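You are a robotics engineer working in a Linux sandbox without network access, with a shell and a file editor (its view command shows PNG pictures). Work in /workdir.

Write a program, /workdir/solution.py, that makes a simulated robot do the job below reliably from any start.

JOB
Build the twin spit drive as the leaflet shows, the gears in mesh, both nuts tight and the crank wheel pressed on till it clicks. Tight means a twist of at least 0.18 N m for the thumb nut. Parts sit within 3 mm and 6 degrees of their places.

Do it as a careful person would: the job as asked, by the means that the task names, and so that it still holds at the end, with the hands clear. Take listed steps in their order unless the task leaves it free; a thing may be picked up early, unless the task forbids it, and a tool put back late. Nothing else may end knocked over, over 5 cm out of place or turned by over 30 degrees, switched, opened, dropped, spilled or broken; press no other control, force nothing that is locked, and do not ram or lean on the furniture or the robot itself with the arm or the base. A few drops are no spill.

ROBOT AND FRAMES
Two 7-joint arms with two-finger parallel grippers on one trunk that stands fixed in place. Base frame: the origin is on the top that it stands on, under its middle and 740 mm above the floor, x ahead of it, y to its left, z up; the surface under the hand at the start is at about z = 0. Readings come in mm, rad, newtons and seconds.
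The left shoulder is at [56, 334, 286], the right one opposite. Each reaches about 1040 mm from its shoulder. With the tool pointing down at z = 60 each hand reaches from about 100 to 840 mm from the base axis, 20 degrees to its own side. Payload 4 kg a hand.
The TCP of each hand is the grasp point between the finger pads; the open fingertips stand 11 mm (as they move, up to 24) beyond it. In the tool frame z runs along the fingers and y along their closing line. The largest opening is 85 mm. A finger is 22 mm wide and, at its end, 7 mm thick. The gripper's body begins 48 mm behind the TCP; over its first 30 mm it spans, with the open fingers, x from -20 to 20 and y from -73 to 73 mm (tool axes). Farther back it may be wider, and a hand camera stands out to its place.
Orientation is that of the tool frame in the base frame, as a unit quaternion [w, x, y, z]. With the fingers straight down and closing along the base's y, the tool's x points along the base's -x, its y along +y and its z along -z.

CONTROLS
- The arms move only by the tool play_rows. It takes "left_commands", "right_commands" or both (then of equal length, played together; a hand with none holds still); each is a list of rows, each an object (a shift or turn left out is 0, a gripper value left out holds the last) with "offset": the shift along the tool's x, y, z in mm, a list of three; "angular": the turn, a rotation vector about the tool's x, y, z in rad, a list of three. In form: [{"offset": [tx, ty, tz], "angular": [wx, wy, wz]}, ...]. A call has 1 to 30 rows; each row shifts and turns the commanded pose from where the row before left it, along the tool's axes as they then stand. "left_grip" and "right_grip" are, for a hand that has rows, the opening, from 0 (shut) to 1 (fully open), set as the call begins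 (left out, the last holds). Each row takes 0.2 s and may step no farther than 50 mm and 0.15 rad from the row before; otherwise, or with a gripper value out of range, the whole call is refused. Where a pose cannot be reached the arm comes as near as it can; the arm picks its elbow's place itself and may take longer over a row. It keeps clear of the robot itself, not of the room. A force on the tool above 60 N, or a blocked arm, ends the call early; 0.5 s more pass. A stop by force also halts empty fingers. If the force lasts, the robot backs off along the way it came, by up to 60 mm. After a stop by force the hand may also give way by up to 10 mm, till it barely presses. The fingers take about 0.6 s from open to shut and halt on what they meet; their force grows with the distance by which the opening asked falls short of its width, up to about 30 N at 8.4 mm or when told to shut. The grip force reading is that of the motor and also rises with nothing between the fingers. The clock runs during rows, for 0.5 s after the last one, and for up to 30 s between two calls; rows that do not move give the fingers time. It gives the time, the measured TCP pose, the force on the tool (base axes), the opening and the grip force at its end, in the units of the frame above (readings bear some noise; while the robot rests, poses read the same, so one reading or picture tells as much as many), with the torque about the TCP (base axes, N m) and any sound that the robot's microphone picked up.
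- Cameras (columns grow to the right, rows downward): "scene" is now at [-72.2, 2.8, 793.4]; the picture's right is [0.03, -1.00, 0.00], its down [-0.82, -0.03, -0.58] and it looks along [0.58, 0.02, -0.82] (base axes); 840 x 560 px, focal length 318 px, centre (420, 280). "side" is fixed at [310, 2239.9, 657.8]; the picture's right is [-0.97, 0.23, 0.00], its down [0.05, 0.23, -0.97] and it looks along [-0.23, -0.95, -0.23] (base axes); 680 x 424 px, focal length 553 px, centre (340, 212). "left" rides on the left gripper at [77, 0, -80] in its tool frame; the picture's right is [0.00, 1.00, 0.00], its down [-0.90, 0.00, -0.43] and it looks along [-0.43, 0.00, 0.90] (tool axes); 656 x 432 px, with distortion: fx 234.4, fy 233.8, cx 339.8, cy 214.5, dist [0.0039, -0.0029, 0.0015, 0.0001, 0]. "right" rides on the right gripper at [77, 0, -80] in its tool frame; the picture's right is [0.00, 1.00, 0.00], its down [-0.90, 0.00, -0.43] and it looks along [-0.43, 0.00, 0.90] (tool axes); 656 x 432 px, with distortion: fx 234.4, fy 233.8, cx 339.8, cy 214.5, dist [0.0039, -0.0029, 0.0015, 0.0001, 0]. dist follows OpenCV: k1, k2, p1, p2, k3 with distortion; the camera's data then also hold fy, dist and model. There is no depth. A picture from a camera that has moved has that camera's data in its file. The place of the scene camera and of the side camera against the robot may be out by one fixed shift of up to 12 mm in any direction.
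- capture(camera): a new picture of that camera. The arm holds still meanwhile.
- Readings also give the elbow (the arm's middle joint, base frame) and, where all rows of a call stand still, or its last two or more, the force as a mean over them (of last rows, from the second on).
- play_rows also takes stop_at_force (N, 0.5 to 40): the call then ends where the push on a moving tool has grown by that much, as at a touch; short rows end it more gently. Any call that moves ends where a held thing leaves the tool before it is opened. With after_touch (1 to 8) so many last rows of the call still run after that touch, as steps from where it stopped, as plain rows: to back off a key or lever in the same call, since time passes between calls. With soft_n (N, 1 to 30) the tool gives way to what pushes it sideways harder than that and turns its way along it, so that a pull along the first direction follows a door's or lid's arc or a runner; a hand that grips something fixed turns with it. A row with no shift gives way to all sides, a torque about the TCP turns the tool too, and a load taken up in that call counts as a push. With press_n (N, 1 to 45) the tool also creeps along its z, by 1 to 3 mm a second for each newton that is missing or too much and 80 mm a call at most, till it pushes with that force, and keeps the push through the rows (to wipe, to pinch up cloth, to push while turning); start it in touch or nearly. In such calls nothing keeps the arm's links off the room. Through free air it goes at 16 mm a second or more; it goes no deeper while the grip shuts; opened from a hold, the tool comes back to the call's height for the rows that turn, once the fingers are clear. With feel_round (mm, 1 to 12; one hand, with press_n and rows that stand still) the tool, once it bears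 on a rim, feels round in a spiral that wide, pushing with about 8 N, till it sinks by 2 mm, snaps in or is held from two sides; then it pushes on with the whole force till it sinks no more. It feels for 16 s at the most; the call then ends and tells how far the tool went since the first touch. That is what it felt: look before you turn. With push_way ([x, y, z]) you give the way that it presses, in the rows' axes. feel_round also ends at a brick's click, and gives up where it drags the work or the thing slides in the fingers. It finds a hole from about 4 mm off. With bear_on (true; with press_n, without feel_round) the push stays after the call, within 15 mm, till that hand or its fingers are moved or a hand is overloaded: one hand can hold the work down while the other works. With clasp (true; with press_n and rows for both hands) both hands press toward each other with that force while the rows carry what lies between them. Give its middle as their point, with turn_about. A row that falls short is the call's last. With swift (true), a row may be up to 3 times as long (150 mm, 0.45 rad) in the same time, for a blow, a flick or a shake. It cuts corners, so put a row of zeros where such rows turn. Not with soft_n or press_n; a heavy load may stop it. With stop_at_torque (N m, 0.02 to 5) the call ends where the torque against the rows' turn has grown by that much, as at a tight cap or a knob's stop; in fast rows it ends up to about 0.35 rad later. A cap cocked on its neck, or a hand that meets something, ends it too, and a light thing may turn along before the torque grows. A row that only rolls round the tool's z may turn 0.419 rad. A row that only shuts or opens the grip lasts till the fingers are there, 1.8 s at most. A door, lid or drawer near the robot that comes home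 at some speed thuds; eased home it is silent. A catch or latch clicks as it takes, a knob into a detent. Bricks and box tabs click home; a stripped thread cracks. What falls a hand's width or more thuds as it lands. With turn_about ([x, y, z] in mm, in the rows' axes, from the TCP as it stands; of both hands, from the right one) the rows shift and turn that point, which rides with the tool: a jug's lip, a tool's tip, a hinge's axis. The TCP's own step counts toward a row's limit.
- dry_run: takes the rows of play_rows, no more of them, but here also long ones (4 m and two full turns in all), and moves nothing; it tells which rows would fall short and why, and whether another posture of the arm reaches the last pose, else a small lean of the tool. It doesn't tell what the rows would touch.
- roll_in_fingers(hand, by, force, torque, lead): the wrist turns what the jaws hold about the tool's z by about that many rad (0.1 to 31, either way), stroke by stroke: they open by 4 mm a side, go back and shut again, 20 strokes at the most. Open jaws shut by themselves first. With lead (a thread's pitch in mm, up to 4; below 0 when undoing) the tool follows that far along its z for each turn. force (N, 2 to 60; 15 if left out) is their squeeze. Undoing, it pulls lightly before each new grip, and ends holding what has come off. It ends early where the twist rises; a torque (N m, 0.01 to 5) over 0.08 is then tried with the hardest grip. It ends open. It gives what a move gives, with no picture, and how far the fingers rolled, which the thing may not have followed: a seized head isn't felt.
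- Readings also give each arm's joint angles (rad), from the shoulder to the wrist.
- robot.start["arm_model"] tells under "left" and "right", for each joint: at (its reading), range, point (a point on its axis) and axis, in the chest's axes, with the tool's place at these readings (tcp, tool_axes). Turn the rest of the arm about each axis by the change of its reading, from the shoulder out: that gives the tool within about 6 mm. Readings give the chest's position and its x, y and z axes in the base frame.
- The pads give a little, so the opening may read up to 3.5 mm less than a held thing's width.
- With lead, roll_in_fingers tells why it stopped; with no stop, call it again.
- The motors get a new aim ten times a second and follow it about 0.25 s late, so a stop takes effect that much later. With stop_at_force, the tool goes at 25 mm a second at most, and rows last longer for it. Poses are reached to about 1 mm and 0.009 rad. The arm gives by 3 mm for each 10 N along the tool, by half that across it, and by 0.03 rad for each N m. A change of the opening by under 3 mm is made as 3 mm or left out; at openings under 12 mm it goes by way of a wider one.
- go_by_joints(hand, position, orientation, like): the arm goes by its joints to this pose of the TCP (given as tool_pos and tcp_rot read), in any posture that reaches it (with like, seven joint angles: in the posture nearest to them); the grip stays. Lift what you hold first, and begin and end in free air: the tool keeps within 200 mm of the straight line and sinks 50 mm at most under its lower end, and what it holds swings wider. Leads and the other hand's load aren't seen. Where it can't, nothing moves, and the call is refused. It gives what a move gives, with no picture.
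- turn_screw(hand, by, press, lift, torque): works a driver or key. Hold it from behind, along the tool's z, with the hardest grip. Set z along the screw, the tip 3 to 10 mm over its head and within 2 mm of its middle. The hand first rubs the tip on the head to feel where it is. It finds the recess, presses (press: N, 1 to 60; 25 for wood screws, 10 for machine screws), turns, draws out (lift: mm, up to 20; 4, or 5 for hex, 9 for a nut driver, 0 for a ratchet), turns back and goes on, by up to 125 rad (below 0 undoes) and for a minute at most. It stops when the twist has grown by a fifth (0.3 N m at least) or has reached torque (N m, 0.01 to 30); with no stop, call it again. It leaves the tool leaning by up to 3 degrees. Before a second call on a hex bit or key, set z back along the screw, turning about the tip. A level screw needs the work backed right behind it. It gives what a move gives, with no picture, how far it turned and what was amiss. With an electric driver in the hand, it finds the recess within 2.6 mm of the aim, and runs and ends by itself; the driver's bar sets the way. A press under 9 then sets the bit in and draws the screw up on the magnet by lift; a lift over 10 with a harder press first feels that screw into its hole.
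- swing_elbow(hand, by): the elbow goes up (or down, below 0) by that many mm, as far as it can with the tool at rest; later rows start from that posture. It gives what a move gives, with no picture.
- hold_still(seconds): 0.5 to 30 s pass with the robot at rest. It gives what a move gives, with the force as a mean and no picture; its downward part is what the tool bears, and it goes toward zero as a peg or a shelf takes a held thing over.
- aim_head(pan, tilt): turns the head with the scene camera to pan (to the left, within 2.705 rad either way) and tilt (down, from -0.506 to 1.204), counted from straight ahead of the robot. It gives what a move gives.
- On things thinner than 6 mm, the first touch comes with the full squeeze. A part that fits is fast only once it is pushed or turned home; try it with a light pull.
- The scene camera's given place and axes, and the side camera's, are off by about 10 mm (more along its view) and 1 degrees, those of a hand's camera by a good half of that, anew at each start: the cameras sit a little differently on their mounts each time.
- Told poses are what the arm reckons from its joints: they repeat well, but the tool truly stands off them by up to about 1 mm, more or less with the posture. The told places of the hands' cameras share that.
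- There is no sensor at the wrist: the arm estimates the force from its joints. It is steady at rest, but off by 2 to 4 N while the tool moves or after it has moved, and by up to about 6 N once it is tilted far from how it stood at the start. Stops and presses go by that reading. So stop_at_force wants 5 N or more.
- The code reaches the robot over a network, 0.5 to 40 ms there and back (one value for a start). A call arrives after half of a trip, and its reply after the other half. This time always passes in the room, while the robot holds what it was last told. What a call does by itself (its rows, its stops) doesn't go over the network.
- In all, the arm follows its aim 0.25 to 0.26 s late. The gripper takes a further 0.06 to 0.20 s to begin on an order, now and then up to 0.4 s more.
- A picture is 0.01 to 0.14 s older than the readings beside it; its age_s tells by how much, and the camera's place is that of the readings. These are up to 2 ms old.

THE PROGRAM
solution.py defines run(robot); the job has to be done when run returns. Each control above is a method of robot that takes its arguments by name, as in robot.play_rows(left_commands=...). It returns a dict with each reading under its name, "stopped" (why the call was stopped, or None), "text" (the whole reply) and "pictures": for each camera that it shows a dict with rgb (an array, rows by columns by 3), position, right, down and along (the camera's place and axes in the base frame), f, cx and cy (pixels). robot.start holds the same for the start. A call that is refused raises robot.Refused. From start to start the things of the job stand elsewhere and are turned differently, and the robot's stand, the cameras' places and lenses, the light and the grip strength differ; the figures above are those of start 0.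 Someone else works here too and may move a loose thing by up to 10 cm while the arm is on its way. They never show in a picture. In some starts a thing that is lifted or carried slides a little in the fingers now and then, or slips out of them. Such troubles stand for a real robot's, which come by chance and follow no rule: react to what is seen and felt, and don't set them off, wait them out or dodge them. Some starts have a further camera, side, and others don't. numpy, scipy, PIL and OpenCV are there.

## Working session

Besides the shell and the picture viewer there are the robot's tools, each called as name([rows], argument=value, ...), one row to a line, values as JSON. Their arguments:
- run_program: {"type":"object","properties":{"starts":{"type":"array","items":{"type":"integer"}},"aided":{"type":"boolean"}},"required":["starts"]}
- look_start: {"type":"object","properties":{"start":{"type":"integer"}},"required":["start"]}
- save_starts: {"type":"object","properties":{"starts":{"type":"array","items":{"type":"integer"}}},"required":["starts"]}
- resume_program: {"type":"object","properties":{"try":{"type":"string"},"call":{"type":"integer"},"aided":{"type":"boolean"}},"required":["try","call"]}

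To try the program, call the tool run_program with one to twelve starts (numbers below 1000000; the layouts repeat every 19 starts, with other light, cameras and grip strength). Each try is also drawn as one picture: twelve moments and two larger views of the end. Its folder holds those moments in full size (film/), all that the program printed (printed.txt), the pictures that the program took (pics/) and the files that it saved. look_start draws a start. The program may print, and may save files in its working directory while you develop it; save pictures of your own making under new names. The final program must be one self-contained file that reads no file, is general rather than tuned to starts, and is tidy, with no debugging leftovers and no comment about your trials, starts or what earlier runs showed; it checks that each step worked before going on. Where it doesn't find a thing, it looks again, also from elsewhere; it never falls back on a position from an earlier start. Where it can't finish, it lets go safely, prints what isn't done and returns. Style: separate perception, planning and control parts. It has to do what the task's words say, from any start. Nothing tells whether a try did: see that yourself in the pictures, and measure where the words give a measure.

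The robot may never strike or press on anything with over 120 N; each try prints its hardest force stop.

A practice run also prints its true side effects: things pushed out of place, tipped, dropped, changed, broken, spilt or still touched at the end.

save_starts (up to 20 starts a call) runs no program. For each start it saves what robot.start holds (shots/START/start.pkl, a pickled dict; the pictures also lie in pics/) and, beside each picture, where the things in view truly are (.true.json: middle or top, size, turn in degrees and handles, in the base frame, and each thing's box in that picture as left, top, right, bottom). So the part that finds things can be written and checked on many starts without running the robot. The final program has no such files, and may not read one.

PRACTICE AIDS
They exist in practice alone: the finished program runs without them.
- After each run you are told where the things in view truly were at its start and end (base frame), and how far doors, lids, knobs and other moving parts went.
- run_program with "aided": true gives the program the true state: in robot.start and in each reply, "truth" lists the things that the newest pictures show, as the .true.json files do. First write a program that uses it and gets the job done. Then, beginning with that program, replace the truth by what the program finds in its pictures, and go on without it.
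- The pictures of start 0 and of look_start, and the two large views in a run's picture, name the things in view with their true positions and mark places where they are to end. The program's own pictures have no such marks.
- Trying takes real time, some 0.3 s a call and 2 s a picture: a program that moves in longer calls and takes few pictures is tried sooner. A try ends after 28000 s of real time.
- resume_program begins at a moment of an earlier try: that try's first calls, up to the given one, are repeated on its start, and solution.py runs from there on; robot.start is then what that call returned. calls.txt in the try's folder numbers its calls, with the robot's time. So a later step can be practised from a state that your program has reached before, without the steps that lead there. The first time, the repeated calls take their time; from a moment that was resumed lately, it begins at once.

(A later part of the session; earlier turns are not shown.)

```bash
cd /workdir; cat src/52_fitter.py src/53_finisher.py src/60_job.py; cat dev/drive.py
```

```text
class Fitter:
    """Takes parts and sets them on their seats, and checks each of these."""

    def __init__(self, rig, table, arms, scout):
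        self.rig, self.table, self.arms, self.scout, self.planner = rig, table, arms, scout, arms.planner

    def resting_on(self, seat, plate=None):
        """Where a part comes to rest on its seat, and the turn after which it fits again."""
        pose, period = home_pose(self.table, seat, plate or self.table.plate.pose)
        return pose.raised(seat.rest), period

    def take(self, part, approach):
        """Grips a part and lifts it, looking twice on the way down whether it still lies as planned."""
        hand, kind, planned = approach.hand, part.kind, part.pose
        self.arms.reach(approach, approach.opening)
        grip = self._regard(part, planned, approach)
        rise = way_out(grip.R) / way_out(grip.R)[2]
        clear = part.corners[:, 2].max() + 10 - grip(self.arms.carried(hand))[:, 2].min()
        self.arms.lower(hand, grip.shifted(rise * clear), step=12)
        grip = self._regard(part, planned, approach)
        self.table.forget(part)
        if self.arms.lower(hand, grip.shifted(rise * (clear - 6)), grip) > 2.5:
            raise Mishap(f"the fingers met something on their way down to the {kind.name}")
        self.rig.grip(hand, 0)
        width = self.rig.opening(hand)
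        if abs(width - kind.width + 1) > 3:
            self.rig.grip(hand, max(approach.opening, width + 6))
            raise Mishap(f"the fingers closed to {width:.0f} mm, which is not the {kind.name}'s width")
        held = self.rig.tool(hand).inverse() @ part.pose
        if kind.reversible and held.axis @ [0.5, 0, -1] < 0:
            held = held @ kind.flip
        self.arms.load = Load(hand, kind, squared_up(kind, held), part.pose)
        self.arms.rise(hand)
        self._see_load()

    def _regard(self, part, planned, approach):
        """The planned grip, moved along with the part as a new picture shows it."""
        if self.table.follow(self.rig.look(approach.hand), part) < STILL_THERE:
            self.table.forget(part)
            raise Mishap(f"the {part.kind.name} is no longer where it was")
        pose = part.pose if part.kind is BRIDGE else part.pose.spun_like(planned)
        if pose.gap(planned)[0] > 7 or pose.gap(planned)[1] > 0.2:
            raise Mishap(f"the {part.kind.name} lies otherwise than it seemed")
        if pose.gap(planned)[1] < 0.02 and part.kind is not BRIDGE:
            pose = Pose(pose.p, planned.R)
        return pose @ planned.inverse() @ approach.tool

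    def _see_load(self):
        load = self.arms.load
        view = self.rig.look(load.hand)
        load.held, _ = find_in_hand(view, load.kind, load.held)
        return view

    def put_down(self, poses):
        """Sets the load down in one of several poses and lets go. Returns whether there was a way to."""
        load = self.arms.load
        unspun = load.held.spun(azimuth(load.held.R[1]) - np.pi / 2)
        approach = self.planner.place(load.hand, load.kind, unspun, poses)
        if approach is None:
            return False
        pose = approach.tool @ unspun
        self.arms.reach(approach)
        self._see_load()
        goal = pose.spun_like(self.arms.held_part.pose) @ load.held.inverse()
        self.arms.lower(load.hand, goal.at_height(approach.hover.p[2]), goal.raised(12), step=10)
        self.arms.lower(load.hand, goal, beyond=4, step=3)
        part = self.let_go(approach.opening).righted()
        self.table.parts.append(part)
        if self.table.follow(self.rig.look(load.hand), part) < STILL_THERE:
            self.table.forget(part)
        return True

    def leave_below(self):
        """Lowers the load onto whatever is under it, and lets go."""
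        load = self.arms.load
        self.arms.lower(load.hand, self.rig.tool(load.hand).raised(-self.arms.held_part.corners[:, 2].min()), step=10)
        self.let_go(load.kind.width + 10)

    def let_go(self, opening):
        """Opens the fingers and lifts the hand. Returns the part as it was left."""
        hand, part, self.arms.load = self.arms.load.hand, self.arms.held_part, None
        self.table.last_known[part.kind] = part.centre
        self.rig.grip(hand, opening)
        self.arms.rise(hand)
        return part

    def insert(self, seat):
        """Sets the load on its pin, stud or shaft, lets go and looks how it sits. Returns the part."""
        load = self.arms.load
        for attempt in range(4):
            approach = self.planner.place(load.hand, load.kind, load.held, all_turns(*self.resting_on(seat)))
            if approach is None:
                raise Mishap(f"the {load.kind.name} can't reach its place as it is held")
            self.arms.reach(approach)
            if self._thread_on(seat, approach):
                self.let_go(approach.opening)
                return self.inspect(load.hand, seat)
            self.arms.rise(load.hand)
            self.planner.shunned += [approach] * attempt
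        raise Mishap(f"the {load.kind.name} does not go on")

    def _aim(self, seat):
        """The tool's pose that puts the load on its seat, from one picture of both."""
        view, part = self._see_load(), self.arms.held_part
        if seat.kind.teeth:
            self.table.follow_teeth(view, part)
        pose, period = self.resting_on(seat, self.table.follow_plate(view, [part]))
        return pose.spun_like(part.pose, period) @ self.arms.load.held.inverse()

    def _thread_on(self, seat, approach):
        """Lowers the load onto its seat, wiggling where it catches. Returns whether it went on."""
        hand, travel = approach.hand, seat.entry - seat.foot - seat.rest
        goal = self._aim(seat)
        if goal.gap(approach.tool)[1] > 0.3:
            return False
        if self.arms.lower(hand, goal.at_height(approach.hover.p[2] - 3), goal.raised(travel + 7), step=10) > 3:
            return False
        goal, self.rig.sounds = self._aim(seat), ""
        gap = self.arms.lower(hand, goal.raised(travel + 3), goal, beyond=2.5, step=3)
        for reach in (1.0, 1.8, 2.5, 1.5):
            if gap < 2.0:
                break
            self.arms.press(hand, 6, *wiggle(seat.kind, self.rig.tool(hand), self.arms.load.held, reach))
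            gap, before = self.rig.tool(hand).p[2] - goal.p[2], gap
            if gap < 3.0 and before - gap < 0.4:
                break
        if seat.kind is CRANK and gap < 3.0:
            self.press_till_snap(hand, (19, 24))
        return gap < max(3.0, 0.5 * travel)

    def press_till_snap(self, hand, forces):
        for force in forces:
            if not self.clicked:
                self.arms.press(hand, force)

    @property
    def clicked(self):
        """Whether the crank wheel has snapped onto the shaft."""
        return "snap" in self.rig.sounds or "click" in self.rig.sounds

    def inspect(self, hand, seat):
        """Notes the part that sits on a seat. If the hand's picture leaves a doubt, others are taken."""
        views, sightings = [self.rig.look(hand)], []
        while True:
            home, _ = home_pose(self.table, seat, self.table.follow_plate(views[-1]))
            part, score = self.table.on_post(views[-1], seat.kind, home, seat.entry - seat.foot + 4)
            rise = part.pose.p[2] - home.p[2]
            part.fitted = rise < seat.rest + 2.5 and part.pose.tilt < 0.09
            if part.fitted:
                part.pose = Pose(home.p + Z * (seat.rest if rise > seat.rest - 3.5 else max(rise, 0)), turn(Z * part.pose.yaw))
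            sightings.append((score * (1.5 if part.fitted else 1), part))
            if (part.fitted and score > LIKELY) or len(views) == 3:
                break
            self.table.parts.append(part)
            count, views = len(views), self.scout.views_of(part.corners[::4], (150, 180, 220), 1, views)
            self.table.parts.remove(part)
            if len(views) == count:
                break
        score, part = max(sightings, key=lambda sighting: sighting[0])
        if score < STILL_THERE:
            raise Mishap(f"the {seat.kind.name} is not on its place")
        self.table.parts.append(part)
        if not part.fitted:
            raise Mishap(f"the {seat.kind.name} has not gone down to its place")
        return part


THREAD_PITCH = 1.25
NUT_OPENING = 41.0
WRIST_STROKE = 1.3      # long enough for the pads to bear on the nut's knurls from every side
TIGHT, AMPLE = 0.22, 0.36       # N m: the least reading of a nut's twist that will do, and that at which to stop


class Finisher:
    """Screws the nuts down and presses the crank wheel home."""

    def __init__(self, rig, table, arms, fitter):
        self.rig, self.table, self.arms, self.fitter = rig, table, arms, fitter

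    def finish(self, seat, part):
        if seat.kind is NUT:
            self.tighten(seat, part)
        if seat.kind is CRANK and not self.fitter.clicked:
            self.press_home(seat, part)

    def _come_over(self, seat, part, level, width, opening, yaws):
        """Brings an empty hand straight over a part on its seat, for the fingertips to reach a level above its foot
        when they stand at that width. Returns the hand and the tool's pose for that."""
        tip = part.pose(Z * (level + fingertip(width)))
        approach = self.arms.planner.touch([Pose(tip, pointing_down(yaw)) for yaw in yaws], opening, part)
        if approach is None:
            raise Mishap(f"no hand can stand straight over the {part.kind.name}")
        self.arms.reach(approach, opening)
        post = self.table.follow_plate(self.rig.look(approach.hand))([*seat.spot, 0])
        return approach.hand, Pose([*post[:2], tip[2]], approach.tool.R)

    def tighten(self, seat, nut):
        """Screws a nut down its stud and twists it tight. A nut that jams on its way is screwed off again."""
        hand, grip = self._come_over(seat, nut, 4.0, NUT.width, NUT_OPENING, SPINS)
        if self.arms.lower(hand, grip.raised(20), grip) < 2.5:
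            way = nut.pose.p[2] - seat.foot
            gone = self._screw(hand, way + 1.5)
            if way - gone < 2.5 and any(self._twist_up(hand) >= TIGHT for _ in range(3)):
                nut.pose = nut.pose.at_height(seat.foot)
                return self.arms.rise(hand)
            if way - gone >= 2.5 and gone < 0.1:
                self._screw(hand, way - seat.rest - 1)
                self.rig.grip(hand, NUT_OPENING)
        self.arms.rise(hand)
        self.table.forget(nut)
        self.fitter.inspect(hand, seat)
        raise Mishap("the thumb nut is not tight yet")

    def _screw(self, hand, depth):
        """Rolls a nut down its thread by up to that depth, or up if it is negative. Returns how far it went."""
        whole, rolled, way = 2 * np.pi * abs(depth) / THREAD_PITCH, 0.0, float(np.sign(depth))
        while whole - rolled > 0.5:
            reply = self.rig.call("roll_in_fingers", hand=hand, by=way * float(min(whole - rolled, 30)), force=20,
                                  torque=0.18 if way > 0 else 0.5, lead=way * THREAD_PITCH)
            rolled += abs(reply["fingers rolled"])
            if reply["stopped"] or abs(reply["fingers rolled"]) < 0.3:
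                break
        return rolled * THREAD_PITCH / (2 * np.pi)

    def _twist_up(self, hand):
        """Turns a nut on with the hardest grip, in small steps. Returns the greatest twist that it bore."""
        self.rig.grip(hand, NUT_OPENING)
        self.rig.spin(hand, -max(WRIST_STROKE + 0.4 - self.rig.models[hand].room_to_spin(self.rig.joints(hand)), 0.2))
        idle = []
        for _ in range(3):
            self.rig.spin(hand, 0.07)
            idle.append(self.rig.twist(hand))
        self.rig.grip(hand, 0)
        greatest = 0.0
        for _ in np.arange(0, WRIST_STROKE, 0.05):
            if greatest < AMPLE:
                self.rig.spin(hand, 0.05)
                greatest = max(greatest, self.rig.twist(hand) - np.mean(idle))
        self.rig.grip(hand, NUT_OPENING)
        return greatest

    def press_home(self, seat, crank):
        """Presses the crank wheel down with a fingertip to either side of the shaft, till it clicks."""
        yaws = crank.pose.yaw + np.add.outer((0, np.pi), (0, -0.25, 0.25)).ravel()
        hand, touch = self._come_over(seat, crank, CRANK.grip_top, 28, 28, yaws)
        if self.arms.lower(hand, touch.raised(25), touch, beyond=3) < 4:
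            self.fitter.press_till_snap(hand, (25, 35, 45))
        self.arms.rise(hand)
        if not self.fitter.clicked:
            self.table.forget(crank)
            self.fitter.inspect(hand, seat)
            raise Mishap("the crank wheel has not clicked")


# ======================================================================================
# The job
# ======================================================================================

ATTEMPTS = 8


class Job:
    """Fills the seats in the leaflet's order, and tries a step again after a mishap."""

    def __init__(self, robot):
        self.rig, self.table = Rig(robot), Table()
        self.arms = Arms(self.rig, self.table)
        self.scout = Scout(self.rig, self.table, self.arms)
        self.fitter = Fitter(self.rig, self.table, self.arms, self.scout)
        self.finisher = Finisher(self.rig, self.table, self.arms, self.fitter)
        self.to_do = list(SEATS)

    def prepare(self):
        self.scout.get_bearings()
        self.scout.survey_boards()

    def build(self):
        while self.to_do:
            self.fill(self.to_do[0])
            print(f"The {self.to_do.pop(0).kind.name} is on.")

    def fill(self, seat):
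        self.arms.planner.shunned.clear()
        for _ in range(ATTEMPTS):
            try:
                return self.finisher.finish(seat, self.occupy(seat))
            except Mishap as mishap:
                print(f"Trying again: {mishap}.")
                self.arms.shun_latest()
                self.empty_hand()
        raise Mishap(f"the {seat.kind.name} could not be fitted")

    def occupy(self, seat):
        """The part that sits on a seat, after one has been set there if need be."""
        for part in self.table.on_spot(seat.kind, self.table.plate.pose([*seat.spot, 0])):
            if part.fitted:
                return part
        if self.arms.load is None:
            self.fetch(seat)
        return self.fitter.insert(seat)

    def fetch(self, seat):
        """Takes a part for a seat, by way of a free place if it can't go there as it lies.
        One that is stuck on the seat comes first."""
        kind, planner = seat.kind, self.arms.planner
        pose, period = self.fitter.resting_on(seat)
        goals = all_turns(pose, period * (kind is BRIDGE))
        for _ in range(3):
            if not self.table.loose(kind):
                self.scout.seek(kind)
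            parts = self.table.on_spot(kind, pose.p) or self.table.loose(kind)
            plans = [(planner.pick(part, goals), part) for part in parts]
            if any(approach for approach, _ in plans):
                approach, part = min((plan for plan in plans if plan[0]), key=lambda plan: plan[0].cost)
                return self.fitter.take(part, approach)
            part = plans[0][1]
            approach, poses = planner.restage(part, goals)
            if approach is None:
                self.table.forget(part)
                break
            self.fitter.take(part, approach)
            if not self.fitter.put_down(poses):
                break
        raise Mishap(f"no grip was found that brings the {kind.name} to its place")

    def empty_hand(self):
        """Sets down what is still held: on a free place, or else where it was taken from."""
        load = self.arms.load
        if load is None:
            return
        try:
            places = free_places(self.table, load.kind)[:6]
            choices = [poses for place in places for poses in resting_poses(load.kind, place)] + [all_turns(load.origin, np.pi * (load.kind is BRIDGE))]
            any(self.fitter.put_down(poses) for poses in choices)
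        except Mishap as mishap:
            print(f"While setting it down: {mishap}.")

    def withdraw(self):
        """Lets go of everything and takes both hands away from the work."""
        self.empty_hand()
        for hand in HANDS:
            try:
                if self.arms.load and self.arms.load.hand == hand:
                    self.fitter.leave_below()
                self.arms.park(hand)
            except Mishap as mishap:
                print(f"The {hand} arm stays where it is: {mishap}.")


def run(robot):
    job = Job(robot)
    try:
        job.prepare()
        job.build()
    except Mishap as mishap:
        print(f"Giving up: {mishap}.")
    finally:
        job.withdraw()
        left = ", ".join(seat.kind.name for seat in job.to_do)
        print(f"Not done: {left}." if left else "The spit drive is built.")


# ---------------------------------------------------------------- development driver
import pickle,time,traceback
np.set_printoptions(precision=2,suppress=True,linewidth=150)
_T=open('trace.txt','w')
def tr(*a): print(_R.n,*a,file=_T,flush=True)
class Recorder:
    def __init__(s,robot):
        s._r=robot;s.start=robot.start;s.Refused=robot.Refused;s.f=open('log.pkl','wb');s.n=0;s.t0=time.time();s.clock=0
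        s.note('start',robot.start)
    def note(s,*a): pickle.dump(a,s.f);s.f.flush()
    def __getattr__(s,name):
        def f(**k):
            try: r=getattr(s._r,name)(**k)
            except s.Refused as e:
                s.note('refused',name,k,str(e));tr('REFUSED',name,str(e)[:200]);print('REFUSED',s.n,name,str(e)[:100]);raise
            s.n+=1;s.note('call',s.n,name,k,r);s.clock=r.get('clock',s.clock)
            odd=[l for l in r.get('text','').split('\n') if not l.startswith(('left_','right_','clock','chest','head p','truth','left j','right j','stopped'))and l.strip() and name!='capture']
            if name!='capture':
                h=k.get('hand') or ('left' if 'left_commands' in k else 'right')
                o={a:(b if not isinstance(b,(list,float)) else round(b,2) if isinstance(b,float) else len(b)) for a,b in k.items() if a not in('hand','position','orientation','like','push_way')}
                tr('  .',name[:4],h[0],str(o).replace("'",'').replace('left_','').replace('right_','').replace('commands','n') if o else '',r[h+'_tool_pos'],'F',r[h+'_force'],'w',r[h+'_grip_width'],'t',r['clock'],(r['stopped'] or '')[:90],odd or '')
            if any('lean' in l for l in odd): print('!!',s.n,odd)
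            return r
        return f
_KINDS={k.name:k for k in(PLATE,GEAR_BOARD,BRIDGE_BOARD,DRIVE_GEAR,SPIT_GEAR,IDLER,SLEEVE,BRIDGE,NUT,CRANK)}
def _pp(p): return f'{p.p} t{np.degrees(p.tilt):.1f} y{np.degrees(p.yaw):.1f}'
def _th(t): return (t.kind.name,t.pose.p,t.pose.R,t.fitted)
def _state(job):
    T=job.table
    return dict(n=_R.n,things=[_th(t) for t in T.things],leaflet=(T.leaflet.p,T.leaflet.R),done=len(SEATS)-len(job.to_do),
      lenses={c:(l.error,l.calibrated,[l.wood[None]]*5) for c,l in job.rig.lenses.items()},last={k.name:v for k,v in T.last_known.items()},rests=job.arms.planner.rests)
def _wrap(owner,name,after):
    get=(lambda:globals()[name]) if owner is None else (lambda:getattr(owner,name))
    f=get()
    def g(*a,**k):
        t=time.process_time();r=f(*a,**k);after(r,time.process_time()-t,*a,**k);return r
    if owner is None: globals()[name]=g
    else: setattr(owner,name,g)
def _ap(a): return 'None' if a is None else f'{a.hand} {a.tool.p} tilt{np.degrees(np.pi-a.tool.tilt):.0f} open{a.opening:.0f} c{a.cost:.1f}'
def _snap(tag,*a): _R.note('see',_R.n,tag,_state(_J),*a)
_wrap(None,'find_in_hand',lambda r,t,v,k,h:(tr('inhand',k.name,h.p,'->',r[0].p,f'pitch {np.degrees(np.arcsin(h.R[0,2])):.1f}->{np.degrees(np.arcsin(r[0].R[0,2])):.1f} roll {np.degrees(np.arcsin(r[0].R[1,2])):.1f} a{r[1]:.2f}'),_snap('inhand',k.name,(h.p,h.R),(r[0].p,r[0].R))))
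_wrap(None,'calibrate',lambda r,t,v,p:tr('calibrate',_pp(r[0]),round(r[1],2),v[0].lens.error))
_wrap(Table,'follow',lambda r,t,s,v,p:(tr('follow',p.kind.name,_pp(p.pose),f'L{r:.2f}'),_snap('follow',_th(p))))
_wrap(Table,'follow_plate',lambda r,t,s,v,h=():tr('plate',r.p-s.plate.pose.p,round(np.degrees(wrap(r.yaw-s.plate.pose.yaw)),2),'POOR'*(r is s.plate.pose)))
_wrap(Table,'on_post',lambda r,t,s,v,k,home,hi:(tr('on_post',k.name,r[0].pose.p-home.p,f't{np.degrees(r[0].pose.tilt):.1f} L{r[1]:.2f}'),_snap('on_post',_th(r[0]),(home.p,home.R))))
_wrap(Table,'find',lambda r,t,s,v,k,area,**m:(tr('find',k.name,len(v),[_pp(p.pose) for p in s.loose(k)],f'{t:.0f}s'),_snap('find',k.name,len(v),area)))
_wrap(Planner,'pick',lambda r,t,s,th,seats:tr('plan pick',th.kind.name,_ap(r),'' if r is None else f'pitch{np.degrees(np.arccos(min(1,abs((r.tool.inverse()@th.pose).R[2,2])))):.0f}',f'{t:.0f}s'))
_wrap(Planner,'place',lambda r,t,*a:tr('plan place',_ap(r)))
_wrap(Planner,'touch',lambda r,t,*a:tr('plan touch',_ap(r)))
_wrap(Arms,'lower',lambda r,t,*a,**k:tr(f'gap {r:.1f}'))
_fill=Job.fill
def _f(job,seat):
    st=_state(job);_R.note('checkpoint',st);tr('=== step',st['done'],seat.kind.name,'t',_R.clock,'real',round(time.time()-_R.t0))
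    if st['done']==_STOP: raise Mishap('stop')
    return _fill(job,seat)
Job.fill=_f
_print=print
def print(*a,**k):
    if 'file' in k: return _print(*a,**k)
    tr('PRINT',*a)
    if not str(a[0]).endswith(' is on.'): _print(_R.n,*a)
_init=Job.__init__;_prep=Job.prepare
def _i(job,robot):
    global _J
    _J=job;_init(job,robot)
Job.__init__=_i
def _restore(job):
    T=job.table;st=_ST;th=[Thing(_KINDS[n],Pose(p,R),f) for n,p,R,f in st['things']]
    T.plate,T.boards,T.parts=th[0],th[1:3],th[3:];T.leaflet=Pose(*st['leaflet']);T.last_known={_KINDS[k]:v for k,v in st['last'].items()}
    job.to_do=SEATS[st['done']:];job.arms.planner.rests=st['rests']
    for c,(e,cal,w) in st['lenses'].items(): l=job.rig.lenses[c];l.error,l.calibrated,l.woods=e,cal,list(w)
_run=run
def run(robot):
    global _R,_ST
    _R=Recorder(robot)
    if _FROM:
        f=open(_FROM[0]+'/log.pkl','rb');first=pickle.load(f)[1]
        while True:
            r=pickle.load(f)
            if r[0]=='checkpoint' and r[1]['done']==_FROM[1]: break
        _ST=r[1];_R.n=_ST['n'];Job.prepare=_restore
        now=dict(robot.start);now.pop('pictures',None)
        f=open(_FROM[0]+'/log.pkl','rb');R={}
        while True:
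            r=pickle.load(f)
            if r[0]=='start': R.update(r[1]);first=dict(r[1])
            if r[0]=='call': R.update(r[4])
            if r[0]=='checkpoint' and r[1]['done']==_FROM[1]: break
        _R.start={**R,**now,'pictures':first['pictures']};_R.note('start',_R.start)
        _v=Rig.__init__
        def _ri(rig,robot):
            _v(rig,robot)
            for h in HANDS: rig.first_views[h].opening=85.
        Rig.__init__=_ri
    _run(_R)
    print('real',round(time.time()-_R.t0),'cpu',round(time.process_time()),'sim',_R.clock)
```

```bash
cd /workdir; ls runs; for r in runs/016_*; do echo == $r; grep -n -B3 -A1 "left the tool" $r/trace.txt | cut -c1-210; done; cat dev/p1.py | head -60; cat dev/sub.py
```

```text
002_start0
003_start16
004_start16
006_start16
007_start16
008_start16
009_start16
010_start16
011_start0
011_start1
011_start3
011_start5
012_start21
012_start25
012_start26
012_start27
012_start28
012_start29
012_start30
012_start31
012_start32
012_start34
012_start36
012_start37
013_start21
013_start25
014_start4
014_start8
015_start16
015_start9
016_start39
016_start43
016_start50
016_start55
== runs/016_start39
91-66   . play l {n: 10, stop_at_force: 8} [307.8, -204.8, 48.7] F [0.8, 0.9, 1.2] w 40.5 t 163.4  
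92-66 gap 0.4
93-67   . play l {n: 1, grip: 0.0} [307.7, -204.8, 48.7] F [0.4, 0.7, 1.4] w 21.7 t 164.3  
94:68   . play l {n: 7} [308.0, -204.6, 128.2] F [-0.8, 0.1, -0.2] w 0.0 t 166.1 stopped in row 7 (left hand): the held thing left the tool; the commanded pose is now the  
95-68 PRINT Trying again: the spit gear has slipped out of the fingers.
--
397-273 inhand crank wheel [-8.13  0.   25.4 ] -> [-8.19  0.17 24.43] pitch 24.1->23.9 roll 0.1 a0.57
398-273 plan place left [496.23 202.22  79.95] tilt24 open64 c1.2
399-274   . go_b l  [718.2, 326.1, 145.4] F [0.0, 0.2, 0.0] w 49.6 t 894.6  
400:275   . go_b l  [671.2, 289.8, 134.9] F [-0.2, 0.5, -1.0] w 0.0 t 896.1 stopped (left hand): the held thing left the tool; the commanded pose is now the measured  ['heard: thud']
401-275 PRINT Trying again: the crank wheel has slipped out of the fingers.
== runs/016_start43
255-164 inhand spacer sleeve [-12.12  -0.    35.88] -> [-14.04   0.24  38.24] pitch 54.9->55.2 roll 0.1 a0.66
256-164 plan place left [545.19 169.66  48.24] tilt55 open30 c3.0
257-165   . go_b l  [506.5, 210.6, 144.4] F [-0.7, -0.5, 0.2] w 17.2 t 405.2  
258:166   . go_b l  [506.3, 209.7, 142.3] F [-0.2, 0.4, 1.0] w 0.0 t 406.3 stopped (left hand): the held thing left the tool; the commanded pose is now the measured  ['heard: thud']
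259-166 PRINT Trying again: the spacer sleeve has slipped out of the fingers.
== runs/016_start50
== runs/016_start55
from logs import *
def models_of(s):
    st=pickle.load(open(f'/workdir/shots/{s}/start.pkl','rb'))
    chest=Pose(st['chest position'],np.array(st['chest axes']).T)
    return st,{h:ArmModel(st['arm_model'][h],chest) for h in HANDS}
def table_of(s):
    pp,lf,bs=pickle.load(open(f'/tmp/sv/b{s}','rb'))
    T=Table();T.plate=Thing(PLATE,pp);T.leaflet=lf;T.boards=[Thing(KINDS[n],p) for n,p in bs]
    T.parts=[Thing(KINDS[n],p) for n,p in pickle.load(open(f'/tmp/sv/p{s}','rb'))];return T
if __name__=='__main__':
  for s in map(int,sys.argv[1:]):
    st,M=models_of(s);T=table_of(s);J={h:np.array(st[h+'_joint angles']) for h in HANDS}
    P=Planner(M,T,J.get);out=[];t0=time.time();tt=0
    def go(h,q,carried):
        global tt
        o=other(h);n=''
        for hh,qq,c in((o,P.rest(o),finger_points(85)[::9]),(h,q,carried)):
            if np.abs(J[hh]-qq).max()<.01: continue
            r=P.route(hh,qq,c,0)
            if r is None: n+='X'
            else:
                n+=str(len(r));tt+=np.abs(np.diff([J[hh]]+r,axis=0)).max(1).sum()/.35
            J[hh]=qq
        return n
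    for seat in SEATS:
        k=seat.kind;home,per=home_pose(T,seat,T.plate.pose);home=home.raised(seat.rest)
        th=T.loose(k)[0];a=P.pick(th,all_turns(home,per if k is BRIDGE else 0))
        for _ in range(2):
            if a is None:
                r,poses=P.restage(th,all_turns(home,per if k is BRIDGE else 0))
                if r: out.append(f'RESTAGE {r.hand[0]}{r.cost:.0f} lean{np.degrees(poses[0].tilt):.0f} '+go(r.hand,r.joints,finger_points(round(r.opening))[::9]));th.pose=Thing(k,poses[0]).righted().pose;a=P.pick(th,all_turns(home,per if k is BRIDGE else 0))
        if a is None: out.append(k.name[:5]+f' NONE({np.degrees(th.pose.tilt):.0f}) free{len(free_places(T,k,th))}');th.fitted=True;th.pose=home;continue
        face=th.pose if (a.tool.inverse()@th.pose).axis@[.5,0,-1]>0 else th.pose@k.flip
        held=a.tool.inverse()@face
        n=go(a.hand,a.joints,finger_points(round(a.opening))[::9]);T.parts.remove(th)
        b=P.place(a.hand,k,held,all_turns(home,per))
        if b: n+='/'+go(a.hand,b.joints,np.concatenate([finger_points(round(k.width))[::9],held(k.shape.corners[::5])]))
        th.fitted=True;th.pose=home;T.parts.append(th);x=''
        if k is NUT:
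            tools=[Pose(home(Z*(4+fingertip(k.width))),pointing_down(y)) for y in SPINS]
            c=P.touch(tools,41,th);p,R=stacked(tools);H=T.heights()
            x=f" T{c.hand[0]}{c.cost:.1f} room{H.room(placed(HAND_POINTS,p,R),10).min():.0f}" if c else ' NOTOUCH'
            th.pose=home.raised(-8)
        pi=np.degrees(np.arccos(min(1,-held.R[2,2])));ti=np.degrees(np.pi-a.tool.tilt)
        out.append(f"{k.name[:3]} {a.hand[0]}{a.cost:.0f}"+(f" p{pi:.0f}t{ti:.0f}" if pi+ti>1 else '')+(' '+n if 'X' in n else '')+('' if b else ' NOPLACE')+x)
    print(s,round(time.time()-t0),'s tr',round(tt),'|'.join(out),flush=True)
def sub(path,old,new):
    path='/workdir/src/'+path if not path.startswith(('/','src','dev')) else path
    s=open(path).read();assert s.count(old)==1,(path,old[:60],s.count(old));open(path,'w').write(s.replace(old,new))
def between(path,a,b,new):
    path='/workdir/src/'+path if not path.startswith(('/','src','dev')) else path
    s=open(path).read();i=s.index(a);j=s.index(b,i) if b else len(s);open(path,'w').write(s[:i]+new+s[j:])
```

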